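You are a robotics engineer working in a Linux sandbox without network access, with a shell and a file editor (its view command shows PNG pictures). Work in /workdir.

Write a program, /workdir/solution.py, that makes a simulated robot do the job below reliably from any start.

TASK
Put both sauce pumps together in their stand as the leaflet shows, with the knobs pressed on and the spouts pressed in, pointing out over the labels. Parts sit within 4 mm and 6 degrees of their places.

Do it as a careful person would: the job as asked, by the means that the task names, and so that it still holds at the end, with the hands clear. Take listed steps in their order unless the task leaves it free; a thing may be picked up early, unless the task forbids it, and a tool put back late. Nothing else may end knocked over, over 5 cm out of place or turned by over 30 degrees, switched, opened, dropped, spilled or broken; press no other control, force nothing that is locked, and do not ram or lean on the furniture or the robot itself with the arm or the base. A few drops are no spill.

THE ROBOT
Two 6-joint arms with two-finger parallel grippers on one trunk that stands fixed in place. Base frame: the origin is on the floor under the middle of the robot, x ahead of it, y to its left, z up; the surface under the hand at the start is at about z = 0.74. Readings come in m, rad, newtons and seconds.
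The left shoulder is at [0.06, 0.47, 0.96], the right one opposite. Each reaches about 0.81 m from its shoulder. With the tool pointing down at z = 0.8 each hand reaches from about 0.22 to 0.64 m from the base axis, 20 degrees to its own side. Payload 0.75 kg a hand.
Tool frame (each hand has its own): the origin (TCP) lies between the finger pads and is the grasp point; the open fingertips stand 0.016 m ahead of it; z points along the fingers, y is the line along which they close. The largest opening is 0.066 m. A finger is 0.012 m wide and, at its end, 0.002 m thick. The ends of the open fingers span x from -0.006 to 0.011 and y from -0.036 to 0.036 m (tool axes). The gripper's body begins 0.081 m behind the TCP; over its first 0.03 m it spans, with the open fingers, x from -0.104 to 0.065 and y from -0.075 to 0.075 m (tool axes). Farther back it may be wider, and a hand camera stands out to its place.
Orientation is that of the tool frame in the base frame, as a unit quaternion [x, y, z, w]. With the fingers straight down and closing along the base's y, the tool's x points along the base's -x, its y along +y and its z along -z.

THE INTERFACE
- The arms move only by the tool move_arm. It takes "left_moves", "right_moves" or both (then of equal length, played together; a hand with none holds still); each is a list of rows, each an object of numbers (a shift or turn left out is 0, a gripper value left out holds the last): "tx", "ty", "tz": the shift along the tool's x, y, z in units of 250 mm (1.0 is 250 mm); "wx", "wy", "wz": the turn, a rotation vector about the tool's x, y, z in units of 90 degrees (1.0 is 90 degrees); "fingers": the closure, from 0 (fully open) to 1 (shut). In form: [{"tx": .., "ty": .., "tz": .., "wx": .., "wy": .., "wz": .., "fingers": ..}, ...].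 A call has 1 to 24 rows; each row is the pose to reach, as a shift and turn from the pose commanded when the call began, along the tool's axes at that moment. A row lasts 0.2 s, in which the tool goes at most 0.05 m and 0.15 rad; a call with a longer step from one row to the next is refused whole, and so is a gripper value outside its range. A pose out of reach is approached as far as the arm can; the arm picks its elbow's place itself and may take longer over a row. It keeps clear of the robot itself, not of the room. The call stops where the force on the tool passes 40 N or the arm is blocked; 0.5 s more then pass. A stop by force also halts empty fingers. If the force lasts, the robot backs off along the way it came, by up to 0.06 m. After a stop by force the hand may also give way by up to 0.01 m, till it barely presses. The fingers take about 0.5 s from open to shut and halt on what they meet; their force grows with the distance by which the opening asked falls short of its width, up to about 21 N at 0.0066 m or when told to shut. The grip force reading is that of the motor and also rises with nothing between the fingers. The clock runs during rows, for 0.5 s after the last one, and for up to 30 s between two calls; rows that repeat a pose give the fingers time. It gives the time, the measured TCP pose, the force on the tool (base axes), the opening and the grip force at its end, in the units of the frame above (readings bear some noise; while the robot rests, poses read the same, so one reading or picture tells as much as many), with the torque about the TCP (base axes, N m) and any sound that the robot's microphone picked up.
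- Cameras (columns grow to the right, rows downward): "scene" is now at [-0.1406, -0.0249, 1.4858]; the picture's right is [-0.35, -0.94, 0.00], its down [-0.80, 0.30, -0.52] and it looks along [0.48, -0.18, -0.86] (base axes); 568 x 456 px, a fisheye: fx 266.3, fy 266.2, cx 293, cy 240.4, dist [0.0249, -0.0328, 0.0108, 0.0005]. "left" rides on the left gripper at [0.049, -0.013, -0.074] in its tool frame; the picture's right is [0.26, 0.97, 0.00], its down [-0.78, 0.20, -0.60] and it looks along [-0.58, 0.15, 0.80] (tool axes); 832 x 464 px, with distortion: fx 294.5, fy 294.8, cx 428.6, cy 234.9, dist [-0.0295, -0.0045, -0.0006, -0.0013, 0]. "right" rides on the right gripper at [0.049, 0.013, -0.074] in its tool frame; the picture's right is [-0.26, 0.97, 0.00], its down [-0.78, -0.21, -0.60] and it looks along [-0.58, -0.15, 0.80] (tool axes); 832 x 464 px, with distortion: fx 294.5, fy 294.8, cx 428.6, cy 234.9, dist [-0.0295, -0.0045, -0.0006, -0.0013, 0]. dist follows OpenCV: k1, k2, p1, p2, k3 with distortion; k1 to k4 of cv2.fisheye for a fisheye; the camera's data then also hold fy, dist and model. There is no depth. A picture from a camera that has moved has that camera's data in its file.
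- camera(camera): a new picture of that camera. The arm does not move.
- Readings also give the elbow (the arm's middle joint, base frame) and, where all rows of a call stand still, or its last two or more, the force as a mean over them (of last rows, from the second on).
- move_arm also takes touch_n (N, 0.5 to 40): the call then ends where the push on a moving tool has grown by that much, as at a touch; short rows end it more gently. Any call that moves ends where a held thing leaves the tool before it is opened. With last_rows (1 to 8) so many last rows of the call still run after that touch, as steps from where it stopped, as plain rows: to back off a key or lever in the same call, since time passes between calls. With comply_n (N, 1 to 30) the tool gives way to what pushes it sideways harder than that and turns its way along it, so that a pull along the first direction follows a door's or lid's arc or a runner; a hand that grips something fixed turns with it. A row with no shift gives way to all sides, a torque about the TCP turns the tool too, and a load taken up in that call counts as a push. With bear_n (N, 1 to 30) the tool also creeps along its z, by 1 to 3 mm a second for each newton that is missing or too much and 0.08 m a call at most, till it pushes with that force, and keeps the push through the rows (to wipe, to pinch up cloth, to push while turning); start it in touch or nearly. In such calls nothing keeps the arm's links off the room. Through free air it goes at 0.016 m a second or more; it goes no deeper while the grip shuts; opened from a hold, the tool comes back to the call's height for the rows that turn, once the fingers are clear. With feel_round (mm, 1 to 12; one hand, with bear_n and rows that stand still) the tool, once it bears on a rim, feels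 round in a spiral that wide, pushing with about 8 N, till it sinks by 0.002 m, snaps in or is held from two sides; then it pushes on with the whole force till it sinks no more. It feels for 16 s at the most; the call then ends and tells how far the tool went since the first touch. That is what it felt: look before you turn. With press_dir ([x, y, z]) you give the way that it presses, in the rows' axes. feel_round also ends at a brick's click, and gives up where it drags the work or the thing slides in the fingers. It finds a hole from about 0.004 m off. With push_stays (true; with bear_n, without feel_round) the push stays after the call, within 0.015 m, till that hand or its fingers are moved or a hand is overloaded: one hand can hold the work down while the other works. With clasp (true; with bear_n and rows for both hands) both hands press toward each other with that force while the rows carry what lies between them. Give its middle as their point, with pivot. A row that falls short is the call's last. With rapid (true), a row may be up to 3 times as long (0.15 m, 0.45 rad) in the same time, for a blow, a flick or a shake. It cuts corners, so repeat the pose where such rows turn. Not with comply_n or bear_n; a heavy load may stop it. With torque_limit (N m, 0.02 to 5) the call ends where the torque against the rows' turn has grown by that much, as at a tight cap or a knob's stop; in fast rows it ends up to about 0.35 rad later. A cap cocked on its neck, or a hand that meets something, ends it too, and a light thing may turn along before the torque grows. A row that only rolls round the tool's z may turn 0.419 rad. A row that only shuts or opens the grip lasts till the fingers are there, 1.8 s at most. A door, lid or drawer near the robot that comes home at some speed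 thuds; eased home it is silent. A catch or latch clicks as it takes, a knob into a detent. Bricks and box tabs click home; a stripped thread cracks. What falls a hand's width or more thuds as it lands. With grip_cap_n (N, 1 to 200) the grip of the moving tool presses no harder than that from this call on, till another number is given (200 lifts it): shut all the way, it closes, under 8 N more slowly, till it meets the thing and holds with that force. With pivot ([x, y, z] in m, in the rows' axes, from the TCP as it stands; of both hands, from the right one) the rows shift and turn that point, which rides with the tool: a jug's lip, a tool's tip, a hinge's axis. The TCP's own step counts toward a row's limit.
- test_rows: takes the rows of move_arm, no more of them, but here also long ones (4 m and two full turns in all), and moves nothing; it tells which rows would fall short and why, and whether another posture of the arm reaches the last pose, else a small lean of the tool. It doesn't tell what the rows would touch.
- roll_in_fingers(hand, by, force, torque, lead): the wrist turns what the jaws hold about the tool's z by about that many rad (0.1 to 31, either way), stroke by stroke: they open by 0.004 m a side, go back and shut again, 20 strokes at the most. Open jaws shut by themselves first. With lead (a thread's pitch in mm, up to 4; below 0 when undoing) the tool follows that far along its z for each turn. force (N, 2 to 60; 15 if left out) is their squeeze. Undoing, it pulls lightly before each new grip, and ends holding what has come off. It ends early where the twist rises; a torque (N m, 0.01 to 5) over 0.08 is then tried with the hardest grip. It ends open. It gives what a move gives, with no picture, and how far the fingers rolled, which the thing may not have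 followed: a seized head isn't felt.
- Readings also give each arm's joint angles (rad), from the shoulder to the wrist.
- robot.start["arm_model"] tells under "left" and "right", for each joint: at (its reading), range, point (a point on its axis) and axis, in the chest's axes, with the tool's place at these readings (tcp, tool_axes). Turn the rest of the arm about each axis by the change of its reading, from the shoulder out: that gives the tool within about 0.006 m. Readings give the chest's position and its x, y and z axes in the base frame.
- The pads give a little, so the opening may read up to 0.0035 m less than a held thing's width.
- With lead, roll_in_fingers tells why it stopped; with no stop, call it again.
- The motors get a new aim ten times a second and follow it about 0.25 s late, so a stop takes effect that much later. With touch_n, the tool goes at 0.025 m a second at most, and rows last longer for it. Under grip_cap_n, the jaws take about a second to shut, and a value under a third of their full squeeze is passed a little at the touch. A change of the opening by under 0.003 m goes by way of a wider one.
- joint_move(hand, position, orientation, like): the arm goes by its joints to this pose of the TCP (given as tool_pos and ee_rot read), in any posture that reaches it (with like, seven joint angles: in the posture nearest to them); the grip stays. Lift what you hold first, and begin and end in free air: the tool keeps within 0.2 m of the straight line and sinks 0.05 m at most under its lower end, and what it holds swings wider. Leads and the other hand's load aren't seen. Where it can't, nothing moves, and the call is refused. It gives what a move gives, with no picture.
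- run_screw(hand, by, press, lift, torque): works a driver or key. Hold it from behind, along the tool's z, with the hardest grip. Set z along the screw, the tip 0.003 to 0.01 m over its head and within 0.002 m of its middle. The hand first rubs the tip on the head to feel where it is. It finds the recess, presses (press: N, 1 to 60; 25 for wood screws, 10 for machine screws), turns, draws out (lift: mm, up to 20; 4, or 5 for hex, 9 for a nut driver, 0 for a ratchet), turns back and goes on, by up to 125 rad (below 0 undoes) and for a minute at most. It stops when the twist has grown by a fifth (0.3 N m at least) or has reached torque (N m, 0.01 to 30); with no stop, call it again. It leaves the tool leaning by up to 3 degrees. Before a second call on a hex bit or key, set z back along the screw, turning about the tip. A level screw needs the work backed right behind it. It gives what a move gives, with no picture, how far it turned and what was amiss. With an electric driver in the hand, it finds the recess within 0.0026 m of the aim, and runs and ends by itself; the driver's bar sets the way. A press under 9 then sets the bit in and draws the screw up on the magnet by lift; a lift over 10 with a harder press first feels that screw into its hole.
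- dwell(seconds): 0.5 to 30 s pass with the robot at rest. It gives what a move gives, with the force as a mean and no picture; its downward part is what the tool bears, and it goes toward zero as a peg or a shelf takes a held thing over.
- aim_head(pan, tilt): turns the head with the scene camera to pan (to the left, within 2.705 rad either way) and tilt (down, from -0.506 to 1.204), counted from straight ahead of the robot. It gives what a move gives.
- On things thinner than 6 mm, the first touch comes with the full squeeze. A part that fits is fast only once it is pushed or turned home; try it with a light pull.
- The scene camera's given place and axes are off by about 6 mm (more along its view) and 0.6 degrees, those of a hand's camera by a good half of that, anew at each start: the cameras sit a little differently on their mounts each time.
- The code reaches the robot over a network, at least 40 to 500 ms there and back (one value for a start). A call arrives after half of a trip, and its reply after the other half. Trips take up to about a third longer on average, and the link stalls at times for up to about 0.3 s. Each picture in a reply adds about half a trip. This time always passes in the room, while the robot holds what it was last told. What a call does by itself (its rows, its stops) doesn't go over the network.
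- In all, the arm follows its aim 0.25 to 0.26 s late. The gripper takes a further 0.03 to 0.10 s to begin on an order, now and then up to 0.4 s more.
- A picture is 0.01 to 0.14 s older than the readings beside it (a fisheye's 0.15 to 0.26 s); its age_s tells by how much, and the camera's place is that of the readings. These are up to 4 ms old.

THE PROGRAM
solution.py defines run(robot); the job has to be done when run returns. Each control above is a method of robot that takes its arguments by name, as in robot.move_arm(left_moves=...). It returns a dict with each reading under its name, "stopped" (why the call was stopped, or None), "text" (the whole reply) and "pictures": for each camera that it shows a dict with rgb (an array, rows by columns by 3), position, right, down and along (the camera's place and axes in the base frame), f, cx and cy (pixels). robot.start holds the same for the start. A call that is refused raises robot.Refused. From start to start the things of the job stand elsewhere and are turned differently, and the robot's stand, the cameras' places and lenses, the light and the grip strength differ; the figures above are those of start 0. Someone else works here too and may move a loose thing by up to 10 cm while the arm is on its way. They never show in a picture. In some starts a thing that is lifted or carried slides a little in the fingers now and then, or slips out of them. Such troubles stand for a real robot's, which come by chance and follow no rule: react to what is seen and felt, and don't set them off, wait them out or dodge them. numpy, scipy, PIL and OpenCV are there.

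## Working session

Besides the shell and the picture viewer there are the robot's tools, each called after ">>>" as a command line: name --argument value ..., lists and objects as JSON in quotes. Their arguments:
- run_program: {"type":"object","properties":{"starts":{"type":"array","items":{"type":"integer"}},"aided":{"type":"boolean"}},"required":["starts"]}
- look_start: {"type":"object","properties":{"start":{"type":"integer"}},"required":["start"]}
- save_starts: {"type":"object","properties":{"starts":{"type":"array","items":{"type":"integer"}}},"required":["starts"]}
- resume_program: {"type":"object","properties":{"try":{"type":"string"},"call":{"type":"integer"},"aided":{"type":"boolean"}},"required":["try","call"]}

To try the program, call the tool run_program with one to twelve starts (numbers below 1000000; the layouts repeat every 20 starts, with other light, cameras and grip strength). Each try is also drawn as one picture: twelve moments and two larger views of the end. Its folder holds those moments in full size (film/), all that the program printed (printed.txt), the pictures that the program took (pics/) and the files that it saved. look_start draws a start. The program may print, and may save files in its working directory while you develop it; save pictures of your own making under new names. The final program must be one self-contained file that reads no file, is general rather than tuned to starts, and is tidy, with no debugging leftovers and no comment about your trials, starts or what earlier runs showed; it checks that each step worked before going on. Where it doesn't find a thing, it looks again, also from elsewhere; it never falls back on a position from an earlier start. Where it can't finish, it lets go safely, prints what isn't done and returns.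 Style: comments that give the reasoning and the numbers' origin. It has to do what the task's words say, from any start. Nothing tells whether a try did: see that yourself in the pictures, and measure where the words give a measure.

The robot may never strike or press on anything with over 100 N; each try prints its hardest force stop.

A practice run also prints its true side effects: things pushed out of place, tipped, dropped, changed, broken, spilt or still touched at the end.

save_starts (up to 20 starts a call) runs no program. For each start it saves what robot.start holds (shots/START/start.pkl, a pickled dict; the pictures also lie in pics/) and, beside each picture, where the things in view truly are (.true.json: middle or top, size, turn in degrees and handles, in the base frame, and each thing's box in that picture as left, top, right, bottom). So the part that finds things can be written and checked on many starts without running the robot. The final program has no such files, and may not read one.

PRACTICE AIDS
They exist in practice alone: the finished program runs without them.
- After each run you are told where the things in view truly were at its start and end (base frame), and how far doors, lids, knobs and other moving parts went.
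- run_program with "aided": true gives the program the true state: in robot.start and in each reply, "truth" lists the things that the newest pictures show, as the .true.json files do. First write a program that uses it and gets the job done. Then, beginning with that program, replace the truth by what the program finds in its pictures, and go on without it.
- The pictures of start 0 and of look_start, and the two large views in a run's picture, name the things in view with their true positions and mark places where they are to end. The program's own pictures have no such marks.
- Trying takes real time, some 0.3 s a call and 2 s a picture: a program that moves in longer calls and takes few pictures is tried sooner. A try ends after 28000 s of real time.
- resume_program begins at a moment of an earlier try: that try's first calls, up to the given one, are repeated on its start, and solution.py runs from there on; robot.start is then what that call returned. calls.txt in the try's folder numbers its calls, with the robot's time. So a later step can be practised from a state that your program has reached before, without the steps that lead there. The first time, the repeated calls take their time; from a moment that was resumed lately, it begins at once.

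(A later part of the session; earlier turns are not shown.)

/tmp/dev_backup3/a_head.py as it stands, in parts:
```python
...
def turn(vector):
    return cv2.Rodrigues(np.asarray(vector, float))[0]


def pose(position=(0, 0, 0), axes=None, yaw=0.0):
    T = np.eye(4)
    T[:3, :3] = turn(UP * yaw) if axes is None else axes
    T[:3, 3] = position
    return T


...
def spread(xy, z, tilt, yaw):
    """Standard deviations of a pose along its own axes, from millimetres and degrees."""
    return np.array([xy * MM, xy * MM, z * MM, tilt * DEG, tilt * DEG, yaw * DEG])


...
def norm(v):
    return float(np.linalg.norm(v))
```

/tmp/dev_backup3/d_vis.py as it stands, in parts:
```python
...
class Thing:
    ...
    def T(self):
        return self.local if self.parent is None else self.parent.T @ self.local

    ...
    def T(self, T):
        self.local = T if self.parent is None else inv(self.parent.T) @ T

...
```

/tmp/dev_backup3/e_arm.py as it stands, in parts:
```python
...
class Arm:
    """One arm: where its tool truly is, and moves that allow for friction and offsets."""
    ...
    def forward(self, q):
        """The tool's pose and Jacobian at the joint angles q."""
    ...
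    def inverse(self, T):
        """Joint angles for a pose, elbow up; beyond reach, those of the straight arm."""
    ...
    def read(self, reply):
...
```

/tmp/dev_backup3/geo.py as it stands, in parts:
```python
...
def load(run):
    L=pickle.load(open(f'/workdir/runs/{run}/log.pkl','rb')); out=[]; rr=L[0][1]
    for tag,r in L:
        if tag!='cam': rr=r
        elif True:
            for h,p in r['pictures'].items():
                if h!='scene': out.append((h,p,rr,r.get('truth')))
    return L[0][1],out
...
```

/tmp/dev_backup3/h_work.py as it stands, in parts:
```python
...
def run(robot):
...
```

```bash
cd /workdir/dev; cat g_plan.py; cat n.sh /tmp/trb.sh /tmp/ed.py /tmp/l1.py; cat hook.py
```

```text
# ---------------------------------------------------------------------------
# Planning: grasps and ways that are within reach and clear of everything.
# ---------------------------------------------------------------------------

PAD = np.array([4, 0, 9]) * MM  # the middle of the patch near the fingertips that grips
CORNERS = np.array([[-1, 0, 16], [9, 0, 16]]) * MM  # of the fingertips
PARTING = 8 * MM  # how much wider than a part the fingers open to let it go


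def grasp_pose(point, azimuth, lean):
    axes = tool_axes(azimuth, lean)
    return pose(point - axes @ PAD, axes)


def backed(T, distance):
    """A pose on the line of approach, which runs between the fingers' line and the vertical."""
    return shifted(T, unit(UP - T[:3, 2]) * distance)


def span(A, B):
    """About how far the farthest part of a hand goes between two poses."""
    return norm(twist_between(A, B) * [1, 1, 1, 0.15, 0.15, 0.15])


def resting(part, point, attitudes, step):
    """A part's poses with its middle over a point that it rests on, in each attitude every `step` degrees."""
    poses = []
    for axes in attitudes:
        low = (part.mesh.corners @ axes[2]).min()
        for yaw in np.arange(0, 360, step) * DEG:
            turned = turn(UP * yaw) @ axes
            poses.append(pose([*(point - turned @ part.mesh.middle)[:2], point[2] - low], turned))
    return poses


def outline(arm, T, opening, load=None):
    """Points on a hand at the pose T and on what it carries, and the margin that each needs."""
    # The coarse parts of the hand get a margin for their points' spacing and their rough shapes.
    pieces = [(apply(T, arm.tool.mesh.cloud), 9 * MM)]
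    for tip, stub, sign in zip(arm.tips, arm.stubs, (1, -1)):
        finger = T @ pose((0, sign * opening / 2, 0))
        pieces += [(apply(finger, tip.mesh.cloud), 0), (apply(finger, stub.mesh.cloud), 3 * MM)]
    if load is not None:
        pieces.append((apply(T @ inv(arm.tool.T) @ load.T, load.mesh.cloud[::len(load.mesh.cloud) // 700 + 1]), 1 * MM))
    return np.concatenate([p for p, _ in pieces]), np.concatenate([np.full(len(p), m) for p, m in pieces])


class Room:
    """All that one hand has to keep clear of, as points.

    The other hand counts where it is, or else at the poses given for it."""

    def __init__(self, bench, arm, other_poses=None):
        self.arm, other = arm, arm.partner
        points = [apply(t.T, t.mesh.cloud) for t in bench.fixtures() if not t.rides_on(arm.tool)]
        points += [outline(other, T, other.gap)[0] for T in ([other.tool.T] if other_poses is None else other_poses)]
        self.tree = cKDTree(np.concatenate(points), balanced_tree=False, compact_nodes=False)
        # The leaflet, 0.43 m wide, stands in the middle, just behind the trays.
        x, y, _ = np.transpose([tray.at for tray in bench.trays.values()])
        self.back, self.middle = x.max() + 0.19, y.mean()

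    def clearance(self, T, opening, load=None, most=0.016):
        """Least distance from the hand at T, and from what it carries, up to `most`."""
        points, margins = outline(self.arm, T, opening, load)
        gaps = np.minimum(self.tree.query(points, distance_upper_bound=most + 9 * MM)[0], points[:, 2] - TABLE)
        gaps = np.minimum(gaps, np.where(np.abs(points[:, 1] - self.middle) < 0.25, self.back - points[:, 0], 1))
        return min((gaps - margins).min(), most)

    def route(self, goal, margin):
        """The lowest way to the goal, up, across and down, that keeps a margin but for its ends."""
        arm, start = self.arm, self.arm.tool.T
        ends = [(T[:3, 3], self.clearance(T, arm.gap, arm.held) - 1.5 * MM) for T in (start, goal)]
        if ends[1][1] < 0:
            return None

        def clear(T):
            need = min(margin, *[gap + 0.1 * norm(T[:3, 3] - at) for at, gap in ends])
            return arm.ease(T) > -0.15 and self.clearance(T, arm.gap, arm.held) > need

        def raised(T, height, outward):
            return arm.within_reach(shifted(T, [0, outward * arm.outward, height - T[2, 3]]))

        top = max(start[2, 3], goal[2, 3])
        heights = np.arange(top, max(top, 1.0) + 0.08, 0.025)
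        # To get round the other hand, the way may bend toward the arm's own side.
        for vias in [[]] + [[raised(T, height, outward) for T in (start, goal)]
                            for outward in (0, 0.05) for height in heights]:
            poses = [arm.between(A, B, share) for A, B in zip([start, *vias], [*vias, goal])
                     for share in np.linspace(0, 1, int(span(A, B) / 0.012) + 2)]
            if all(map(clear, poses[2::4] + poses[::4] + poses[1::2])):  # a few all along the way first
                return [*vias, goal]
        return None


def best_of(options, enough):
    """The cheapest of (cost, clearance, choice) options; room short of `enough` adds to the cost.

    `clearance` is a function, called only for options that can still win."""
    least, best = np.inf, None
    for cost, clearance, choice in sorted(options, key=lambda option: option[0]):
        if cost >= least:
            break
        room = clearance()
        total = cost + 1.5 * max(0, 1 - room / enough) ** 2
        if room > 2 * MM and total < least:
            least, best = total, choice
    return least, best


def strain(arm, poses):
    """Cost of nearing the arm's limits at any of the poses; infinite beyond them."""
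    ease = min(map(arm.ease, poses))
    return np.inf if ease < 0 else max(0, 0.3 - ease)


def holds(part):
    """The tool's poses in a part's frame with the fingers closing level on it, from above."""
    grip = UP * part.facts.grip
    # A jar is taken by its flat sides, all else from any side.
    azimuths = np.arange(-180, 180, 180 if part.kind == "jar" else 15) * DEG
    if part.upright():
        return [grasp_pose(grip, azimuth, lean) for azimuth in azimuths for lean in np.arange(0, 51, 5) * DEG]
    picks = [part.T @ grasp_pose(grip, azimuth, lean) for azimuth in azimuths for lean in np.arange(-180, 180, 7.5) * DEG]
    picks = [T for T in picks if abs(T[2, 1]) < np.sin(8 * DEG) and tilt_of(T) > 120 * DEG]
    # On a part that lies, the corners of the fingertips stay 1.5 mm above what it lies on.
    floor = apply(part.T, part.mesh.corners)[:, 2].min() + 1.5 * MM
    return [inv(part.T) @ shifted(T, UP * max(0, floor - apply(T, CORNERS)[:, 2].min())) for T in picks]


def remembered(function):
    """Many plans lead to the same pose of the tool, which is then worked out only once."""
    known = {}

    def recall(T, value):
        key = (T.round(5) + 0.0).tobytes(), value
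        if key not in known:
            known[key] = function(T, value)
        return known[key]
    return recall


def awkwardness(arm, T, rise):
    """Cost of coming down to a pose. Upright and unrolled, the hand's camera has the best view."""
    lean = np.pi - tilt_of(T)
    if lean > 70 * DEG:  # the forearm would come down among the parts
        return np.inf
    return 2 * strain(arm, [T, shifted(T, UP * rise)]) + 0.5 * lean + 0.15 * abs(arm.inverse(T)[5])


def plan_move(bench, part, goals, rise):
    """The arm, its tool's pose in the part's frame, and the best of the (cost, pose) goals; or None.

    The part has to come down to its goal from `rise` above it."""
    holder, options = bench.holder(part), []
    opening = min(OPEN, part.facts.width + PARTING)
    # The fingertips may come close to the table beside a part that lies.
    spared = UP * 3.5 * MM * (not part.upright())
    for arm in [holder] if holder else bench.arms.values():
        room = Room(bench, arm, other_poses=[])
        gap = remembered(lambda T, wide, room=room: min(room.clearance(shifted(T, UP * h), wide) for h in (0, 0.02)))
        cost = remembered(lambda T, height, arm=arm: awkwardness(arm, T, height))
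        for hold in [inv(part.T) @ arm.tool.T] if holder else holds(part):
            first = 0 if holder else cost(part.T @ hold, 0.05)
            picks = [] if holder else [(shifted(part.T @ hold, spared), min(OPEN, opening + 6 * MM))]
            for extra, goal in goals if first < np.inf else []:
                ends = picks + [(goal @ hold, opening)]
                options.append((first + extra + cost(goal @ hold, rise),
                                lambda ends=ends, gap=gap: min(gap(*end) for end in ends), (arm, hold, goal)))
    return best_of(options, 5 * MM)[1]


def plan_fitting(bench, part):
    """Plan the way to where a part is let go in its seat; it may be turned as far as it looks alike."""
    facts = part.facts
    spins = np.arange(0, 360, 360 / (facts.turns or 24)) * DEG
    goals = [(0, part.base.T @ part.seat @ pose(UP * facts.drop, yaw=spin)) for spin in spins]
    return plan_move(bench, part, goals, part.gates[0].rise() + 0.03 - facts.drop)


def spare_poses(bench, part, attitudes):
    """Poses just above the middle of the free strip of table, which lies 0.28 m in front of the trays' middles."""
    left, right = (tray.at for tray in bench.trays.values())
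    return [T for y in np.linspace(left[1], right[1], 5)
            for T in resting(part, np.array([max(left[0], right[0]) - 0.28, y, TABLE + 3.5 * MM]), attitudes, 15)]


def plan_standing(bench, part):
    """Plan to stand a part upright on the free strip."""
    if part.facts.stands:
        return plan_move(bench, part, [(0, T) for T in spare_poses(bench, part, [np.eye(3)])], 0.04)
    return None


def plan_laying(bench, part):
    """Plan to lay a part on the free strip in such a way that a hand can then bring it upright."""
    goals = [(tilt_of(T), T) for T in spare_poses(bench, part, part.facts.lies)]
    twin = copy.copy(part)
    twin.parent, part.lost = None, True
    plans = []
    while len(plans) < 60 and (plan := plan_move(bench, part, goals, 0.04)):
        plans.append(plan)
        twin.local = plan[2]
        if plan_fitting(bench, twin) or plan_standing(bench, twin):
            break
        goals = [goal for goal in goals if goal[1] is not plan[2]]
    part.lost = False
    return plans[-1] if plans else None


def plan_pull(bench):
    """The arm and the tool's pose in the stand's frame for a pinch of the wall between the wells.

    The fingers may close up to 30 degrees askew; they then turn the stand square to themselves."""
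    options = []
    for arm in bench.idle():
        room = Room(bench, arm, other_poses=[])
        for x, skew, lean in grid((0.02, 0.02), (30 * DEG, 9.99 * DEG), (30 * DEG, 4.99 * DEG)) + [0, 0, 30 * DEG]:
            hold = grasp_pose(np.array([x, 0, 38 * MM]), skew, lean)
            T = bench.stand.T @ hold
            options.append((lean + 3 * abs(skew) + 5 * abs(x) + 2 * strain(arm, [T, shifted(T, UP * 0.04)]),
                            lambda T=T, room=room: room.clearance(T, OPEN), (arm, hold)))
    choice = best_of(options, 7 * MM)[1]
    if choice is None:
        raise Trouble("no hand can take hold of the stand")
    return choice


def plan_watch(bench, arm, point, slope, distance, other_poses=None):
    """The cost and the pose of a hand whose camera sees a point from a slope, clear of the other hand."""
    room, options = Room(bench, arm, other_poses), []
    toward = np.arctan2(*(point - arm.shoulder)[1::-1])
    for aside, lean, farther in grid((180 * DEG, 11.99 * DEG), (5 * DEG, 4.99 * DEG), (0.06, 0.0149)):
        # The point lies best between the fingers, 22 degrees off their line.
        axes = tool_axes(toward + aside, 68 * DEG - slope + lean)
        camera = point + turn(UP * (toward + aside)) @ [-np.cos(slope), 0, np.sin(slope)] * (distance + farther)
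        T = pose(camera - axes @ arm.camera.local[:3, 3], axes)
        options.append((5 * farther + 0.2 * abs(aside) + span(arm.tool.T, T) + strain(arm, [T]),
                        lambda T=T: room.clearance(T, OPEN, most=0.04) - 0.015, T))
    return best_of(options, 0.025)
#!/bin/bash
# n.sh run from to [-v pattern] : notes of a run between two call numbers, compact
awk -v a=$2 -v b=$3 '/^\[[0-9]+ t=/{n=substr($1,2)+0} (n>=a && n<=b)' /workdir/runs/$1/notes.txt | sed -E 's/ t=[0-9]+ r=[0-9]+//; s/ sd \[[^]]*\]//; s/  +/ /g; s/\[ /[/g; s/ \]/]/g; s/ of the (.)[a-z]* pump/-\1/g; s/([0-9]\.[0-9])[0-9]\b/\1/g' | grep -vE "${4:-^\$}"
#!/bin/bash
# trb.sh NNN : mishaps of a batch
for d in /workdir/runs/$1_start*; do r=$(basename $d); echo "$r: $(/workdir/dev/n.sh $r 0 9999 | awk '/=====/{k=$3} /TROUBLE|turn over|swivel|making room/{sub(/^\[/,"",$1); sub(/\]/,"",$1); printf "%s@%s ", k, $1; $1=""; printf "%s; ", substr($0,2,48)} /!!!/&&!/snap/{printf "%s%s%s; ", k, $1, substr($0,index($0,"!!!")+3,25)}' | sed -E 's/TROUBLE /T/g; s/ is not where it was/ gone/g; s/the //g')"; done
def sub(f, a, b, n=1):
    f='/workdir/dev/'+f
    s=open(f).read(); assert s.count(a)>=1, (f,a); open(f,'w').write(s.replace(a,b) if n==0 else s.replace(a,b,n))
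def between(f, a, b, new):
    f='/workdir/dev/'+f
    s=open(f).read(); i=s.index(a); j=len(s) if b is None else s.index(b,i); open(f,'w').write(s[:i]+new+s[j:])
import pickle,sys,numpy as np
np.set_printoptions(precision=2,suppress=True,linewidth=220)
L=pickle.load(open(f'/workdir/runs/{sys.argv[1]}/log.pkl','rb'))
for c,name,k,r in L:
    if int(sys.argv[2])<=c<=int(sys.argv[3]) and name=='move_arm':
        print(c,list(k)[0][:1],len(list(k.values())[0]),'t%.1f'%r['t'],*[f"{s[0]} {(np.array(r[s+'_tool_pos'])*1000).astype(int)} F{np.array(r[s+'_ft_force']).round(0).astype(int)} q{np.array(r[s+'_joint angles'])[[0,1,3,4,5,6]]}" for s in sys.argv[4:]], r['stopped'] and 'STOP', r.get('heard'))

import pickle, time, os, traceback
np.set_printoptions(precision=2, suppress=True, linewidth=220)
LOG = []
CALLS = [0]
TRUTH = []
NOW = [0.0]
T0 = time.time()
class Logged:
    def __init__(s, robot): s._r = robot; s.start = robot.start; s.Refused = robot.Refused
    def __getattr__(s, name):
        if name.startswith('_'): raise AttributeError(name)
        f = getattr(s._r, name)
        def call(**k):
            r = f(**k); CALLS[0] += 1
            NOW[0] = r.get('t', NOW[0])
            LOG.append((CALLS[0], name, k, {a: b for a, b in r.items() if a != 'pictures'}))
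            if 'truth' in r: TRUTH[:] = [r['truth']]
            for line in r.get('text', '').splitlines():
                if any(w in line for w in ('sound', 'click', 'thud', 'stopped', 'short', 'left the', 'heard')): note('!!!', line)
            return r
        return call
    def __getstate__(s): return {}
def note(*a):
    with open('notes.txt', 'a') as f: print(f'[{CALLS[0]} t={NOW[0]:.0f} r={time.time()-T0:.0f}]', *a, file=f)
def tw(v): return np.r_[np.asarray(v[:3]) / MM, np.asarray(v[3:]) / DEG]
def show(tag, views, found):
    for i, v in enumerate(views):
        cv2.imwrite(f'o{CALLS[0]:04d}_{tag}_{i}.jpg'.replace(' ', '_'), overlay(v, found, 1.5), [cv2.IMWRITE_JPEG_QUALITY, 85])
def hooked(f, robot):
    try: f(Logged(robot))
    except Exception: note(traceback.format_exc()); print(traceback.format_exc()[-300:])
    finally: pickle.dump(LOG, open('log.pkl', 'wb'))

def save(bench):
    st = dict(home=bench.home, calls=CALLS[0], start=bench.robot.start, things={t.name: (t.parent and t.parent.name, t.local, {k: v for k, v in vars(t).items() if k in ('done', 'seat', 'doubt', 'lost', 'snapped')}) for t in bench.fixtures()},
              arms={s: {k: v for k, v in vars(a).items() if k in ('offsets', 'rest', 'sightings', 'command', 'bias', 'samples', 'opening', 'reply')} | {'cam': a.camera.local} for s, a in bench.arms.items()})
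    for a in st['arms'].values(): a['reply'] = {k: v for k, v in a['reply'].items() if k != 'pictures'}
    pickle.dump(st, open(f'state{CALLS[0]:04d}.pkl', 'wb')); note('saved state')
STATE = [None]
def restore(bench):
    st = STATE[0]
    if st is None: return False
    bench.home = st['home']
    names = {t.name: t for t in bench.fixtures()}
    for n, (p, local, more) in st['things'].items():
        names[n].parent = names.get(p); names[n].local = local; vars(names[n]).update(more)
    for s, d in st['arms'].items():
        a = bench.arms[s]; a.camera.local = d.pop('cam'); vars(a).update(d); a.read(a.reply)
    return True
def hooked(f, robot):
    r = Logged(robot)
    if os.path.exists('/workdir/dev/resume.txt') and (robot.start.get('t', 1) > 0.5):
        STATE[0] = pickle.load(open(open('/workdir/dev/resume.txt').read().strip(), 'rb'))
        r.start = STATE[0]['start']; CALLS[0] = STATE[0]['calls']
    try: f(r)
    except Exception: note(traceback.format_exc()); print(traceback.format_exc()[-300:])
    finally: pickle.dump(LOG, open('log.pkl', 'wb')); note('cpu', round(time.process_time()))

def true_places(bench):
    if not TRUTH: return ''
    st = [t for t in TRUTH[0] if t['name'] == 'pump stand']
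    if not st: return TRUTH[0]
    T = inv(pose(np.array(st[0]['centre']) - UP * 0.025, yaw=(st[0]['yaw'] + 90) * DEG))
    return '; '.join(f"{t['name'].replace('pump ', '')} {np.round(apply(T, t['centre']) * 1000).astype(int)} t{t['tilt']} z{round((t['foot_top_z'][0] - .74) * 1000)}-{round((t['foot_top_z'][1] - .74) * 1000)}" for t in TRUTH[0] if 'centre' in t and t is not st[0] and norm(apply(T, t['centre'])[:2]) < 0.11)

def truth_now(bench):
    note('  truth', true_places(bench))
    if TRUTH: note('  all', '; '.join(f"{t['name'].replace('pump ', '')} {np.round(np.array(t['centre']) * 1000).astype(int)} t{t.get('tilt')}" for t in TRUTH[0] if 'centre' in t and (t.get('tilt') or 0) > 2))
```

```bash
cd /workdir/dev; ./n.sh 018_start11 385 500 'hand \[|needed|  all|truth|File|raise|\^\^|Traceback|self\.|return|Fitting' | cut -c1-170 | head -130
```

```text
[385] down 0.0 [-0.2 0.1 3.5] [2. 2.1 0.3]
[386] down 0.0 [-0.3 -0.2 0.6] [0.3 0.5 0.6]
[389] grip [0.0 -0. 0.0 -0.0 0.2 0.0] [0.6 278.3]
[389] seen [4.0 -3.6 -10.4] [-1.2 -0.0 1.0] pad [0.6 0.8 22.7]
[390] down 0.0 [-1.8 -0.8 -2.2] [0.3 1.1 -3.4]
[392] grip [-0.0 -0.0 0.1 -0.2 0.0 0.0] [0.5 271.7]
[392] seen [-3.9 -3.3 6.7] [-0.7 0.5 -0.3] pad [0.6 0.8 22.5]
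[393] down 6.8 [-1.5 -0.3 5.5] [-0.6 -0.5 0.1]
[394] down 0.0 [-0.3 -0.1 1.5] [1. 0.2 0.8]
[395] down 0.0 [0.5 0.7 2.4] [-0.9 -0.6 5.8]
[398] grip [0.0 -0.0 -0.1 -0.0 0.3 -0.2] [0.5 290.6]
[398] seen [3.8 3.3 -5.9] [-0.2 -0.3 -0.0] pad [0.6 0.8 22.7]
[399] down 0.0 [1.4 -1.1 -1.2] [2.5 3.1 -0.7]
[401] grip [0.0 -0.0 -0.0 0.2 0.0 -0.1] [0.5 283.8]
[401] seen [1.2 -2.0 6.4] [-0.9 -0.1 -0.2] pad [0.6 0.9 22.7]
[402] down 6.7 [1.6 -0.4 9.9] [5.2 5.1 -0.5]
[403] down 0.0 [0.6 -1.0 0.6] [-0.1 0.5 1.3]
[404] down 0.0 [-0.3 -1.6 -1.0] [-0.8 -0.8 -0.8]
[407] grip [0.0 0.0 0.0 -0.2 0.0 0.1] [0.6 280.4]
[407] seen [0.0 -3.4 -11.9] [-1.8 0.5 0.2] pad [0.5 0.9 22.7]
[408] down 0.0 [0.0 -0.0 1.6] [1.9 2.4 -2.]
[410] grip [-0.0 -0.0 -0. 0.3 -0.0 -0.1] [0.5 296.0]
[410] seen [-0.1 0.0 10.4] [0.0 -0.5 -0.3] pad [0.6 0.9 22.7]
[411] down 11.7 [0.4 -0.3 11.3] [0.8 -0.6 1.]
[412] down 5.8 [0.6 -0.2 7.6] [0.7 0.3 0.5]
[413] down 0.0 [-0.5 -1.4 0.8] [1.2 -0.2 0.2]
[414] down 0.0 [0.1 -0.0 1.] [-2. -1.4 -1.1]
[417] grip [0.0 0.0 -0.0 -0.3 -0.0 0.1] [0.5 288.1]
[417] seen [0.0 -2.7 -9.0] [-1.3 -0.1 0.1] pad [0.5 0.8 22.7]
[418] down 16.0 [4.2 -0.8 22.2] [3. 1.2 8.8]
[420] grip [-0.2 -1.1 1.6 -6.7 6.2 -2.4] [0.3 307.3]
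[420] seen [1.3 -5.6 31.6] [-6.4 5.5 -2.4] pad [0.8 2.1 21.2]
[421] down 31.4 [0.3 -1.6 31.2] [4.2 3.5 -1.1]
[422] down 25.1 [0.7 -0.9 24.2] [-0.6 -0.5 1.3]
[423] down 18.8 [1.5 -0.5 20.7] [0.7 0.7 2.7]
[424] down 12.5 [2.3 -0.1 15.2] [1.8 0. 2.]
[425] down 6.3 [1.8 -0.9 7.3] [1.7 1. 2.2]
[426] down 0.0 [1.9 -0.1 4.2] [0.4 -0.4 9.8]
[429] grip [0.4 1.1 -0.2 -1.1 2.0 -3.2] [0.4 316.8]
[429] seen [1.2 2.8 -4.7] [-0.2 1.0 -3.6] pad [0.4 0.9 21.5]
[430] down 0.0 [0.0 -1.4 -0.9] [5. 4.3 -2.1]
[432] grip [-0.0 -0.0 0.1 -0.9 0.1 -0.7] [0.5 293.2]
[432] seen [-0.4 -1.1 6.9] [-1.1 0.0 -0.7] pad [0.4 0.9 21.3]
[433] down 6.9 [0.7 -0.4 7.5] [1.5 0. 1.5]
[434] down 0.0 [0.7 -0.2 3.3] [0. -0.9 4.8]
[435] down 0.0 [1.1 0.6 4.4] [0.3 0.5 5.9]
[438] grip [0.0 0.0 0.0 -0.4 1.0 -0.3] [0.5 277.9]
[438] seen [-0.2 -1.1 -3.1] [-0.8 0.6 -0.7] pad [0.3 0.9 21.3]
[439] down 0.0 [0.0 -0.3 -1.2] [3.9 3.4 -2.4]
[441] grip [-0.0 0. -0. 0.0 -0.1 -0.0] [0.6 283.0]
[441] seen [-0.3 0.0 6.7] [-0.4 0.1 0.0] pad [0.3 0.9 21.3]
[442] down 6.9 [1.1 -0.9 6.9] [-0.4 -0.3 1.8]
[443] down 0.0 [0.3 0.8 3.9] [-0.5 -0.5 6.1]
[444] down 0.0 [0.6 1.2 5.4] [-0.2 -0.1 11.6]
[447] grip [0.0 -0.0 0.1 -0.1 0.7 -0.0] [0.5 288.9]
[447] seen [-1.1 -0.8 -3.5] [-0.4 0.6 -0.5] pad [0.3 0.9 21.2]
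[448] down 0.0 [-0.2 -1.1 -1.3] [0.3 0.2 -3.9]
[450] grip [-0.0 -0.0 0.0 0.0 -0.1 -0.1] [0.6 320.5]
[450] seen [1.2 -0.7 5.4] [-0.2 0.0 0.2] pad [0.4 0.9 21.2]
[451] down 6.2 [0.4 -1.2 7.4] [1.6 0. 1.8]
[452] down 0.0 [0.9 0.2 3.5] [-0.8 -0.2 6.4]
[453] down 0.0 [1.3 0.8 5.2] [-4.3 -3.7 10.1]
[456] grip [0.0 -0.1 0.1 -0.3 0.6 -0.0] [0.6 285.7]
[456] seen [-0.0 1.1 -3.2] [1.5 0.4 -0.5] pad [0.3 1.1 21.0]
[456] TROUBLE 0 the lid-y does not enter the jar-y
<run_path>.Trouble: the lid-y does not enter the jar-y

[456] all lid [420 -85 853] t7
[460] ===== lid-y
[460] plan right lean 14.0 [0.8 0.6 1.2 0.0 1.0 -0.1] [0.8 0.7 1.3 -0. 0.8 -0.1]
[463] grip [0.0 0.2 -0.3 -0.2 -0.2 -0.2] [0.5 332.6]
[463] seen [-0.6 3.1 25.0] [-1.0 -0.1 -0.4] pad [0.3 0.8 21.3]
[464] down 0.0 [0.9 0.8 1.0] [0.1 1. 0.5]
[466] grip [-0.0 -0.0 0.0 0.0 0.0 -0.0] [0.4 340.6]
[466] seen [0.6 -1.2 7.2] [-0.3 -0.0 -0.1] pad [0.3 0.8 21.3]
[467] down 7.1 [0.3 -0.6 5.3] [-1.2 -1.8 -1.1]
[468] down 0.0 [0.8 0.1 1.4] [0.4 0.7 2.3]
[469] down 0.0 [1.1 0.4 3.4] [2.6 3.4 2.4]
[472] grip [-0.0 -0.0 0.0 -0.0 -0.0 0.] [0.5 331.7]
[472] seen [1.3 -0.5 -5.3] [-0.6 -0.0 -0.2] pad [0.3 0.8 21.3]
[473] down 17.8 [3.1 0.2 21.7] [0.2 1.4 0.]
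[474] down 0.0 [3.2 0.9 6.8] [2. 1. 5.5]
[476] grip [-1.4 -1.6 1.6 -0.5 0.1 0.9] [0.2 348.3]
[476] seen [3.2 -2.1 14.4] [0.9 -0.0 2.3] pad [1.9 2.4 19.6]
[477] down 14.3 [2.7 -0.4 18.6] [-2.4 -3. 2.8]
[478] down 7.2 [2.6 -1.5 12.5] [-1.7 -2. 5.8]
[481] grip [1.2 1.2 -1.2 -2.8 1.9 -1.6] [0.2 300.1]
[481] seen [2.0 -2.7 2.4] [-2.1 1.2 -1.6] pad [0.7 1.2 20.9]
[482] down 0.0 [1.4 -1.4 -0.2] [4.2 3.9 -1.8]
[484] grip [0.6 0.9 -1.2 -5.8 4.1 -1.5] [0.3 308.]
[484] seen [0.1 -1.4 4.7] [-7. 3.9 -1.5] pad [0.0 0.2 22.0]
[485] down 5.7 [0.2 -1.3 4.7] [3.5 3.6 -1.8]
[486] down 0.0 [0.7 0.5 2.2] [-1.5 -1.4 3.]
[487] down 0.0 [0.7 0.4 3.7] [-0.2 -0.2 4.5]
[490] grip [-0.3 -0.2 2.1 -3.5 1.0 0.1] [0.5 302.4]
[490] seen [0.1 0.2 -3.1] [-2.8 0.3 0.0] pad [0.4 0.6 19.9]
[491] down 0.0 [1.6 -1.7 -1.3] [4.3 4.4 -3.]
[493] grip [0.4 0.1 -0.2 0.3 -0.3 -0.2] [0.6 301.0]
[493] seen [3.1 1.9 8.1] [1.0 -0.3 -0.7] pad [-0.0 0.5 20.1]
[494] down 7.6 [0.0 -0.8 7.8] [0.6 0.6 1.4]
[495] down 0.0 [0.5 -0.8 1.2] [-3.6 -3.2 4.4]
[496] down 0.0 [1.0 0.0 2.8] [-5.3 -5.1 8.2]
[499] grip [-0.0 -0.0 0.0 -1.4 0.1 -0.2] [0.7 305.9]
[499] seen [1.3 0.8 -5.6] [0.9 0.6 0.3] pad [0.0 0.5 20.1]
[499] above seat [1.3 0.9 1.3]
```

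```bash
cd /workdir/dev; ./n.sh 018_start11 372 432 '  all|File|raise|\^\^|Traceback|self\.|return|Fitting' | cut -c1-260 | head -120; ls /workdir/runs/018_start11/o04[0-3]*
```

```text
[372] right hand [0.3 0.1 0.3 0.2 -0.4 -0.4] [0.8 606.8]
[372] lid-y [-0.2 -0.3 -0. -0. -0. -0.2] [0.9 224.]
[372] needed lid-y [0.9 224.]
[374] right hand [0.3 0.0 -0.5 -0.1 0.0 -0.0] [0.7 582.8]
[374] lid-y [0.0 0.2 -0. -0. -0. -0.0] [0.8 254.7]
[374] needed lid-y [0.8 254.7]
[375] reach [1.2 0.3 0.2]
[375] at grasp [1.2 0.3 0.2 -0.1 -0.2 0.2]
[376] gap 0.0231 moved [1.1 -0.0 0.0 -0.1 -0.1 0.2]
[377] lifted, gap 0.0231
[380] right hand [-0.3 -0.2 -0.1 -1.1 0.6 -0.5] [0.7 291.5]
[380] left hand [0.5 -1.3 -0.9 0.1 -0.2 0.0] [0.7 594.2]
[380] grip [-0.0 -0.3 -0.6 0.1 -0.3 -0.2] [0.6 270.6]
[380] needed stand [0.7 615.1] lid-y [0.6 270.6]
[380] seen [-3.4 -0.5 21.3] [-0.8 0.2 -0.4] pad [0.6 0.8 22.6]
[381] down 0.0 [-0.4 0.8 0.4] [0.4 0.8 1.6]
[383] right hand [-2.3 -0.6 -0.5 -1.5 0.8 -0.2] [0.6 286.8]
[383] left hand [-0.3 -0.5 -0.5 0. -0.0 0.3] [0.7 586.8]
[383] grip [-0.0 0.0 -0.1 0.1 -0.3 -0.1] [0.6 275.0]
[383] needed stand [0.7 598.6] lid-y [0.6 275.0]
[383] seen [-3.8 -0.2 6.7] [-1.6 0.5 -0.3] pad [0.6 0.8 22.8]
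[384] down 6.8 [2.0 -0.3 8.0] [5.3 5.2 -1.]
[385] down 0.0 [-0.2 0.1 3.5] [2. 2.1 0.3]
[386] down 0.0 [-0.3 -0.2 0.6] [0.3 0.5 0.6]
[389] right hand [3.5 -2.6 -1.9 -1.3 -0.3 0.8] [0.7 285.3]
[389] left hand [0.0 0.8 0.2 -0.0 -0.1 -0.3] [0.6 592.7]
[389] grip [0.0 -0. 0.0 -0.0 0.2 0.0] [0.6 278.3]
[389] needed stand [0.7 599.6] lid-y [0.6 278.3]
[389] seen [4.0 -3.6 -10.4] [-1.2 -0.0 1.0] pad [0.6 0.8 22.7]
[390] down 0.0 [-1.8 -0.8 -2.2] [0.3 1.1 -3.4]
[392] right hand [-1.9 -1.4 1.5 -0.2 0.4 -0.3] [0.6 276.5]
[392] left hand [-0.2 0.1 -0.1 -0.2 0.0 0.2] [0.6 590.8]
[392] grip [-0.0 -0.0 0.1 -0.2 0.0 0.0] [0.5 271.7]
[392] needed stand [0.7 595.6] lid-y [0.5 271.7]
[392] seen [-3.9 -3.3 6.7] [-0.7 0.5 -0.3] pad [0.6 0.8 22.5]
[393] down 6.8 [-1.5 -0.3 5.5] [-0.6 -0.5 0.1]
[394] down 0.0 [-0.3 -0.1 1.5] [1. 0.2 0.8]
[395] down 0.0 [0.5 0.7 2.4] [-0.9 -0.6 5.8]
[398] right hand [2.3 2.1 -1.5 -0.1 -0.3 0.3] [0.5 303.1]
[398] left hand [0.4 0.2 0.2 0.0 0.0 -0.1] [0.6 574.9]
[398] grip [0.0 -0.0 -0.1 -0.0 0.3 -0.2] [0.5 290.6]
[398] needed stand [0.6 587.4] lid-y [0.5 290.6]
[398] seen [3.8 3.3 -5.9] [-0.2 -0.3 -0.0] pad [0.6 0.8 22.7]
[399] down 0.0 [1.4 -1.1 -1.2] [2.5 3.1 -0.7]
[401] right hand [-0.5 -0.1 0.6 -0.6 -0.2 0.1] [0.6 293.0]
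[401] left hand [-0.1 -0.4 -0.0 0.1 0.0 0.0] [0.6 598.]
[401] grip [0.0 -0.0 -0.0 0.2 0.0 -0.1] [0.5 283.8]
[401] needed stand [0.7 607.2] lid-y [0.5 283.8]
[401] seen [1.2 -2.0 6.4] [-0.9 -0.1 -0.2] pad [0.6 0.9 22.7]
[402] down 6.7 [1.6 -0.4 9.9] [5.2 5.1 -0.5]
[403] down 0.0 [0.6 -1.0 0.6] [-0.1 0.5 1.3]
[404] down 0.0 [-0.3 -1.6 -1.0] [-0.8 -0.8 -0.8]
[407] right hand [0.9 -1.5 -1.9 -1.3 0.5 0.1] [0.6 288.3]
[407] left hand [-0.4 0.2 0.0 -0.0 -0.0 -0.0] [0.6 596.2]
[407] grip [0.0 0.0 0.0 -0.2 0.0 0.1] [0.6 280.4]
[407] needed stand [0.7 604.1] lid-y [0.6 280.4]
[407] seen [0.0 -3.4 -11.9] [-1.8 0.5 0.2] pad [0.5 0.9 22.7]
[408] down 0.0 [0.0 -0.0 1.6] [1.9 2.4 -2.]
[410] right hand [-0.3 0.3 1.8 -0.0 -0.5 -0.1] [0.5 314.8]
[410] left hand [0.5 -0.0 -0.0 0.0 0.0 0.0] [0.6 605.1]
[410] grip [-0.0 -0.0 -0. 0.3 -0.0 -0.1] [0.5 296.0]
[410] needed stand [0.6 623.9] lid-y [0.5 296.0]
[410] seen [-0.1 0.0 10.4] [0.0 -0.5 -0.3] pad [0.6 0.9 22.7]
[411] down 11.7 [0.4 -0.3 11.3] [0.8 -0.6 1.]
[412] down 5.8 [0.6 -0.2 7.6] [0.7 0.3 0.5]
[413] down 0.0 [-0.5 -1.4 0.8] [1.2 -0.2 0.2]
[414] down 0.0 [0.1 -0.0 1.] [-2. -1.4 -1.1]
[417] right hand [-0.0 -0.6 -0.6 -0.8 0.2 0.0] [0.6 299.]
[417] left hand [-0.1 0.4 -0.0 -0.0 -0.0 -0.0] [0.6 577.5]
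[417] grip [0.0 0.0 -0.0 -0.3 -0.0 0.1] [0.5 288.1]
[417] needed stand [0.7 588.4] lid-y [0.5 288.1]
[417] seen [0.0 -2.7 -9.0] [-1.3 -0.1 0.1] pad [0.5 0.8 22.7]
[418] down 16.0 [4.2 -0.8 22.2] [3. 1.2 8.8]
[420] right hand [-0.5 -1.1 0.4 -0.0 -0.1 0.] [0.3 322.3]
[420] left hand [0.0 0.1 0.0 -0.0 0.0 -0.0] [0.6 565.7]
[420] grip [-0.2 -1.1 1.6 -6.7 6.2 -2.4] [0.3 307.3]
[420] needed stand [0.6 580.7] lid-y [0.3 307.3]
[420] seen [1.3 -5.6 31.6] [-6.4 5.5 -2.4] pad [0.8 2.1 21.2]
[421] down 31.4 [0.3 -1.6 31.2] [4.2 3.5 -1.1]
[422] down 25.1 [0.7 -0.9 24.2] [-0.6 -0.5 1.3]
[423] down 18.8 [1.5 -0.5 20.7] [0.7 0.7 2.7]
[424] down 12.5 [2.3 -0.1 15.2] [1.8 0. 2.]
[425] down 6.3 [1.8 -0.9 7.3] [1.7 1. 2.2]
[426] down 0.0 [1.9 -0.1 4.2] [0.4 -0.4 9.8]
[429] right hand [-1.2 2.9 -1.7 0.3 -0.4 -0.4] [0.4 492.]
[429] left hand [-0.7 -1.0 0.1 0.0 0. 0.3] [0.7 487.3]
[429] grip [0.4 1.1 -0.2 -1.1 2.0 -3.2] [0.4 316.8]
[429] needed stand [0.6 662.5] lid-y [0.4 316.8]
[429] seen [1.2 2.8 -4.7] [-0.2 1.0 -3.6] pad [0.4 0.9 21.5]
[430] down 0.0 [0.0 -1.4 -0.9] [5. 4.3 -2.1]
[432] right hand [0.0 0.2 0.7 0.1 -0.1 0.] [0.4 393.3]
[432] left hand [0.2 -0.0 -0.0 0.0 0.0 -0.0] [0.6 513.5]
[432] grip [-0.0 -0.0 0.1 -0.9 0.1 -0.7] [0.5 293.2]
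[432] needed stand [0.6 613.6] lid-y [0.5 293.2]
[432] seen [-0.4 -1.1 6.9] [-1.1 0.0 -0.7] pad [0.4 0.9 21.3]
/workdir/runs/018_start11/o0401_look_0.jpg
/workdir/runs/018_start11/o0401_look_1.jpg
/workdir/runs/018_start11/o0407_look_0.jpg
/workdir/runs/018_start11/o0407_look_1.jpg
/workdir/runs/018_start11/o0410_look_0.jpg
/workdir/runs/018_start11/o0410_look_1.jpg
/workdir/runs/018_start11/o0417_look_0.jpg
/workdir/runs/018_start11/o0417_look_1.jpg
/workdir/runs/018_start11/o0420_look_0.jpg
/workdir/runs/018_start11/o0420_look_1.jpg
/workdir/runs/018_start11/o0429_look_0.jpg
/workdir/runs/018_start11/o0429_look_1.jpg
/workdir/runs/018_start11/o0432_look_0.jpg
/workdir/runs/018_start11/o0432_look_1.jpg
/workdir/runs/018_start11/o0438_look_0.jpg
/workdir/runs/018_start11/o0438_look_1.jpg
```

```bash
cd /workdir/dev; cat dump.py; cat /tmp/chain.py | head -40; python - <<'E'
import pickle
L=pickle.load(open('/workdir/runs/018_start11/log.pkl','rb'))
c,n,k,r=L[383]
print(c,n,{a:b for a,b in r.items() if a not in('truth','text')}); print(r['text'][:1500])
E
```

```text
def dump_look(bench, views, path, before=None):
    things = bench.things() + [a.camera for a in bench.arms.values()]
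    things += [t.parent for t in things if t.parent is not None and t.parent not in things]
    rec = [(t.name, None if t.parent is None else things.index(t.parent), t.local.copy(), (before or {}).get(t)) for t in things]
    vs = [(things.index(v.camera), dict(rgb=v.rgb, f=v.focus[0], fy=v.focus[1], cx=v.centre[0], cy=v.centre[1], dist=v.dist, model='fisheye' if v.fisheye else 'radial')) for v in views if v.camera in things]
    pickle.dump((rec, vs), open(path, 'wb'))
import pickle,glob,sys
for f in sorted(glob.glob('/workdir/dev/[a-e]_*.py')): exec(open(f).read())
np.set_printoptions(precision=1, suppress=True, linewidth=220)
class R: pass
def rowT(r): return pose(np.array([r['tx'],r['ty'],r['tz']])*0.25,turn(np.array([r['wx'],r['wy'],r['wz']])*np.pi/2))
def chain(run):
    st=pickle.load(open(sorted(glob.glob(f'/workdir/runs/{run}/state*.pkl'))[0],'rb')); r=R(); r.start=st['start']
    L=pickle.load(open(f'/workdir/runs/{run}/log.pkl','rb')); out={}
    for side in ('left','right'):
        a=Arm(r,side); T=a.forward(a.q)[0]; rec=[]; reset=True
        for c,name,k,rep in L:
            if side+'_tool_pos' not in rep: continue
            q0=a.q; a.read(rep); mine=False
            if name=='joint_move' and k['hand']==side: T=pose(k['position'],Rotation.from_quat(k['orientation']).as_matrix()); reset=True
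            if name=='move_arm' and side+'_moves' in k:
                rows=k[side+'_moves']; path=[a.inverse(T)]+[a.inverse(T@rowT(x)) for x in rows]; T=T@rowT(rows[-1]); mine=True
            if rep.get('stopped'): T=a.forward(a.q)[0]; reset=True; mine=False
            if mine: rec.append(dict(c=c,q0=q0,q=a.q,cmd=a.inverse(T),path=np.array(path),reset=reset,gap=a.gap,F=np.array(rep.get(side+'_mean force',rep[side+'_ft_force'])),fingers=rows[-1]['fingers'],tool=a.forward(a.q)[0][:3,3])); reset=False
        out[side]=rec
    return out
if __name__=='__main__':
    D={run.split('/')[-1]:chain(run.split('/')[-1]) for run in sorted(glob.glob('/workdir/runs/018_start*'))}
    pickle.dump(D,open('/tmp/chain018.pkl','wb'))
    for e in D['018_start15']['left']:
        if 196<e['c']<240: print(e['c'],len(e['path'])-1,'dq',(e['q']-e['q0'])*1000,'lead',(e['cmd']-e['q']-droop(e['q']))*1000,'play',play(e['q'])[1].round(4))
384 move_arm {'stopped': None, 't': 744.4, 'left_tool_pos': [0.2887, -0.0129, 0.9635], 'left_ee_rot': [0.318, 0.856, -0.108, 0.392], 'left_ft_force': [0.0, 1.3, -0.1], 'left_moment': [-0.05, 0.0, -0.02], 'left_finger_gap': 0.066, 'left_grip_force': 0.0, 'left_joint angles': [1.304, 0.288, 0.0, 1.745, -0.937, 0.618, 1.246], 'left_elbow': [0.0964, 0.3325, 1.2309], 'right_tool_pos': [0.4262, -0.0911, 0.9251], 'right_ee_rot': [-0.422, 0.907, 0.015, 0.008], 'right_ft_force': [5.3, 5.2, -1.0], 'right_moment': [-0.15, 0.01, -0.01], 'right_finger_gap': 0.0231, 'right_grip_force': 20.1, 'right_joint angles': [0.794, 0.63, 0.0, 1.084, 0.023, 1.403, -0.082], 'right_elbow': [0.2202, -0.3093, 1.1684], "right joints allow a turn about the tool's z of": [3.142, -2.967], 'chest position': [0.0001, -0.0, 0.9601], 'chest axes': [[1.0, 0.0, 0.0], [0.0, 1.0, 0.0], [0.0, 0.0, 1.0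]], 'head pan, tilt': [0.002, 0.85]}
t: 744.4
left_tool_pos: [0.2887, -0.0129, 0.9635]
left_ee_rot: [0.318, 0.856, -0.108, 0.392]
left_ft_force: [0.0, 1.3, -0.1]
left_moment: [-0.05, 0.0, -0.02]
left_finger_gap: 0.066
left_grip_force: 0.0
left_joint angles: [1.304, 0.288, 0.0, 1.745, -0.937, 0.618, 1.246]
left_elbow: [0.0964, 0.3325, 1.2309]
right_tool_pos: [0.4262, -0.0911, 0.9251]
right_ee_rot: [-0.422, 0.907, 0.015, 0.008]
right_ft_force: [5.3, 5.2, -1.0]
right_moment: [-0.15, 0.01, -0.01]
right_finger_gap: 0.0231
right_grip_force: 20.1
right_joint angles: [0.794, 0.63, 0.0, 1.084, 0.023, 1.403, -0.082]
right_elbow: [0.2202, -0.3093, 1.1684]
right joints allow a turn about the tool's z of: [3.142, -2.967]
chest position: [0.0001, -0.0, 0.9601]
chest axes: [[1.0, 0.0, 0.0], [0.0, 1.0, 0.0], [0.0, 0.0, 1.0]]
head pan, tilt: [0.002, 0.85]
```

```bash
cd /workdir/dev; ls /workdir/runs/018_start11/look*.pkl | wc -l; du -sh /workdir/runs; df -h /workdir | tail -1; cat > /tmp/bl.py <<'E'
import pickle,glob,sys,re
for f in sorted(glob.glob('/workdir/dev/[a-e]_*.py')): exec(open(f).read())
np.set_printoptions(precision=1, suppress=True, linewidth=220)
class R: pass
def rowT(r): return pose(np.array([r['tx'],r['ty'],r['tz']])*0.25,turn(np.array([r['wx'],r['wy'],r['wz']])*np.pi/2))
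def data(run):
    st=pickle.load(open(sorted(glob.glob(f'/workdir/runs/{run}/state*.pkl'))[0],'rb')); r=R(); r.start=st['start']
    L=pickle.load(open(f'/workdir/runs/{run}/log.pkl','rb')); out={}
    looks={}
    for f in sorted(glob.glob(f'/workdir/runs/{run}/look*.pkl')):
        rec,vs=pickle.load(open(f,'rb')); c=int(f[-8:-4])
        looks[c]={n.split()[0]:(loc,bef) for n,p,loc,bef in rec if n.endswith(' hand') and bef is not None}
    for side in ('left','right'):
        a=Arm(r,side); T=a.forward(a.q)[0]; hist=[]; seen=[]; reply=r.start
        for c,name,k,rep in L:
            if side+'_tool_pos' in rep:
                a.read(rep); path=None
                if name=='joint_move' and k['hand']==side: T=pose(k['position'],Rotation.from_quat(k['orientation']).as_matrix())
                if name=='move_arm' and side+'_moves' in k:
                    rows=k[side+'_moves']; path=np.array([a.inverse(T)]+[a.inverse(T@rowT(x)) for x in rows]); T=T@rowT(rows[-1])
                if rep.get('stopped'): T=a.forward(a.q)[0]
                hist.append(dict(c=c,q=a.q,cmd=a.inverse(T),path=path,gap=a.gap,F=np.array(rep[side+'_ft_force']),M=np.array(rep[side+'_moment'])))
            if c in looks and side in looks[c]: seen.append(dict(c=c,i=len(hist)-1,T=looks[c][side][0],before=looks[c][side][1]))
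        out[side]=(r.start['arm_model'],r.start['chest position'],hist,seen)
    return out
if __name__=='__main__':
    D={run.split('/')[-1]:data(run.split('/')[-1]) for run in sorted(glob.glob('/workdir/runs/018_start*'))}
    pickle.dump(D,open('/tmp/bl018.pkl','wb'))
    for k,v in D.items(): print(k,[len(v[s][3]) for s in v])
E
export OMP_NUM_THREADS=1; time python /tmp/bl.py
```

```text
133
9.1G	/workdir/runs
/dev/vda        252G   11G   71G  14% /
018_start10 [110, 107]
018_start11 [112, 114]
018_start12 [91, 93]
018_start13 [90, 94]
018_start14 [89, 89]
018_start15 [139, 140]
018_start16 [93, 98]
018_start17 [86, 98]
018_start18 [106, 114]
018_start19 [91, 93]
018_start20 [91, 93]
018_start21 [91, 93]
real	0m27.204s
user	0m19.385s
sys	0m3.:00s
```

```bash
cd /workdir/dev; cat > /tmp/bl2.py <<'E'
import pickle,glob,sys,re
for f in sorted(glob.glob('/workdir/dev/[a-e]_*.py')): exec(open(f).read())
np.set_printoptions(precision=1, suppress=True, linewidth=220)
D=pickle.load(open('/tmp/bl018.pkl','rb'))
class R: pass
def mk(run,side):
    st=pickle.load(open(sorted(glob.glob(f'/workdir/runs/{run}/state*.pkl'))[0],'rb')); r=R(); r.start=st['start']; return Arm(r,side)
def states(hist,width):
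    s=np.zeros(6); out=[]; q=hist[0]['q']
    for h in hist:
        s=np.clip(s+(h['q']-q)/width,-1,1); q=h['q']; out.append(s)
    return np.array(out)
rows=[]
for run in D:
  for side in D[run]:
    _,_,hist,seen=D[run][side]; a=mk(run,side)
    q=np.array([hist[s['i']]['q'] for s in seen]); lead=np.array([hist[s['i']]['cmd']-hist[s['i']]['q'] for s in seen])
    # true joints
    qt=np.array([a.inverse(s['T']) for s in seen]); Js=np.array([a.forward(x)[1] for x in qt])
    rows.append(dict(run=run,side=side,q=q,qt=qt,J=Js,lead=lead,c=np.array([s['c'] for s in seen]),S={w:states(hist,w)[[s['i'] for s in seen]] for w in (0.0005,0.002,0.005,0.01)},
       F=np.array([hist[s['i']]['F'] for s in seen]),gap=np.array([hist[s['i']]['gap'] for s in seen])))
pickle.dump(rows,open('/tmp/bl2.pkl','wb'))
for r in rows:
    d=r['qt']-r['q']; near=np.linalg.norm(np.diff(r['q'],axis=0),axis=1); k=(near<0.2)&(near>0.004)
    dd=np.diff(d,axis=0)[k]; J=r['J'][1:][k]
    W=1/spread(0.5,0.5,0.2,0.2); y=np.einsum('nij,nj->ni',J,dd)*W
    out=[]
    for name,X in [('s%g'%w,r['S'][w]) for w in r['S']]+[('lead',r['lead']*100)]:
        X=np.diff(X,axis=0)[k]; A=(J*W[:,None]*X[:,None,:]).reshape(-1,6); b=np.linalg.lstsq(np.vstack([A,np.eye(6)*50]),np.r_[y.ravel(),np.zeros(6)],rcond=None)[0]
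        res=(y.ravel()-A@b); out.append((name,round(float(np.sqrt((res**2).mean())),2),b*1000))
    print(r['run'][4:],r['side'][0],k.sum(),'rms',round(float(np.sqrt((y**2).mean())),2),[o[1] for o in out],out[1][2],out[-1][2])
E
python /tmp/bl2.py
```

```text
start10 l 52 rms 0.82 [0.81, 0.81, 0.81, 0.81, 0.78] [-0.2  0.1 -0.  -0.6 -0.   0.1] [1.5 0.1 0.2 0.6 0.9 2.3]
start10 r 52 rms 0.95 [0.95, 0.95, 0.95, 0.94, 0.94] [ 0.1  0.   0.1 -0.   0.2  0. ] [0.3 0.  0.1 0.8 0.7 1.4]
start11 l 40 rms 1.0 [0.99, 0.99, 0.98, 0.98, 0.98] [-0.2  0.3 -0.1 -0.1  0.1 -0.3] [0.4 0.2 0.4 0.3 1.2 0.8]
start11 r 58 rms 2.06 [2.02, 2.01, 1.99, 1.95, 2.04] [ 0.   0.6  0.7 -0.4 -0.  -0.4] [-0.7  0.3 -0.1  1.7  0.   1.3]
start12 l 36 rms 1.05 [1.03, 1.04, 1.04, 1.03, 1.03] [-0.2  0.2  0.1 -0.2 -0.2 -0. ] [-0.7  0.2  0.2  1.4  0.3  0.5]
start12 r 39 rms 1.19 [1.17, 1.17, 1.17, 1.15, 1.18] [-0.   0.1 -0.2 -0.1 -0.7 -0.6] [ 0.5  0.1 -0.1 -1.3 -0.5  0.7]
start13 l 35 rms 0.89 [0.88, 0.88, 0.88, 0.88, 0.88] [0.1 0.2 0.1 0.3 0.2 0.2] [0.6 0.2 0.1 1.1 0.5 1.1]
start13 r 33 rms 1.02 [1.0, 1.01, 1.0, 1.0, 0.99] [-0.   0.  -0.3 -0.3 -0.4 -0. ] [ 0.4  0.6 -0.3  1.4 -0.   0.7]
start14 l 32 rms 0.96 [0.95, 0.95, 0.94, 0.92, 0.96] [-0.1  0.1  0.1 -1.  -0.   0.2] [ 0.1  0.1  0.1 -0.4  0.4  1. ]
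start14 r 36 rms 0.92 [0.9, 0.89, 0.88, 0.87, 0.9] [-0.3 -0.4 -0.2 -0.7 -0.4 -0.3] [-0.5  0.1 -0.2  1.  -1.1  0.1]
start15 l 81 rms 0.89 [0.88, 0.87, 0.87, 0.86, 0.87] [ 0.1  0.2 -0.   0.2  0.3 -0.1] [1.  0.2 0.2 1.  0.3 1.4]
start15 r 53 rms 0.71 [0.7, 0.69, 0.69, 0.69, 0.69] [ 0.   0.1  0.3 -0.3  0.4  0.4] [ 0.2 -0.1  0.3  1.1  1.2  0.1]
start16 l 33 rms 1.07 [1.05, 1.05, 1.04, 1.03, 1.04] [0.1 0.4 0.3 0.9 0.5 0. ] [1.2 0.2 0.6 0.5 0.8 0.5]
start16 r 37 rms 1.27 [1.22, 1.2, 1.19, 1.18, 1.24] [-0.4 -0.6 -0.3 -0.5 -1.  -0.4] [-1.   0.  -0.8 -0.4 -1.5 -0.6]
start17 l 35 rms 1.11 [1.09, 1.07, 1.05, 1.03, 1.02] [-0.   0.6  0.4  0.1  0.4  0.2] [ 2.   0.1  1.9  1.4  2.1 -0.3]
start17 r 57 rms 1.1 [1.07, 1.06, 1.05, 1.04, 1.08] [-0.1  0.5  0.2 -0.3  0.3 -0.9] [ 0.3  0.3  0.5 -0.6  0.4 -0.7]
start18 l 44 rms 0.85 [0.84, 0.84, 0.84, 0.83, 0.84] [-0.1  0.2 -0.1 -0.2 -0.3 -0.6] [-0.2  0.2  0.2  0.1  0.1  0.4]
start18 r 53 rms 1.1 [1.04, 1.05, 1.03, 1.01, 1.08] [ 0.4  0.5  0.1 -0.1  0.4  0.5] [1.2 0.1 0.3 2.  1.  0.9]
start19 l 36 rms 0.7 [0.69, 0.69, 0.69, 0.68, 0.69] [-0.2  0.1  0.2 -0.3  0.2 -0.1] [ 0.4 -0.   0.2  1.3  0.9  1. ]
start19 r 39 rms 1.03 [1.02, 1.02, 1.02, 1.01, 1.0] [ 0.1  0.1  0.  -0.4 -0.1 -0.1] [1.1 0.1 0.3 0.2 0.7 1.4]
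start20 l 33 rms 1.06 [1.04, 1.03, 1.03, 1.02, 1.03] [ 0.1  0.3  0.4 -0.6  0.1 -0.4] [1.4 0.1 0.6 1.3 1.2 1.4]
start20 r 38 rms 1.88 [1.86, 1.85, 1.84, 1.81, 1.85] [ 0.2  0.6  0.4 -0.1  0.2 -1.4] [ 1.  -0.2  0.8  1.1  1.4 -2.1]
start21 l 40 rms 0.81 [0.8, 0.8, 0.8, 0.8, 0.79] [ 0.   0.2  0.1 -0.4 -0.2 -0.5] [1.1 0.1 0.4 0.7 0.1 0.2]
start21 r 39 rms 1.01 [1.0, 1.0, 1.0, 0.99, 0.98] [ 0.2  0.2  0.1 -0.5 -0.1 -0.5] [ 1.6  0.1  0.6  1.3  1.3 -0.3]
```

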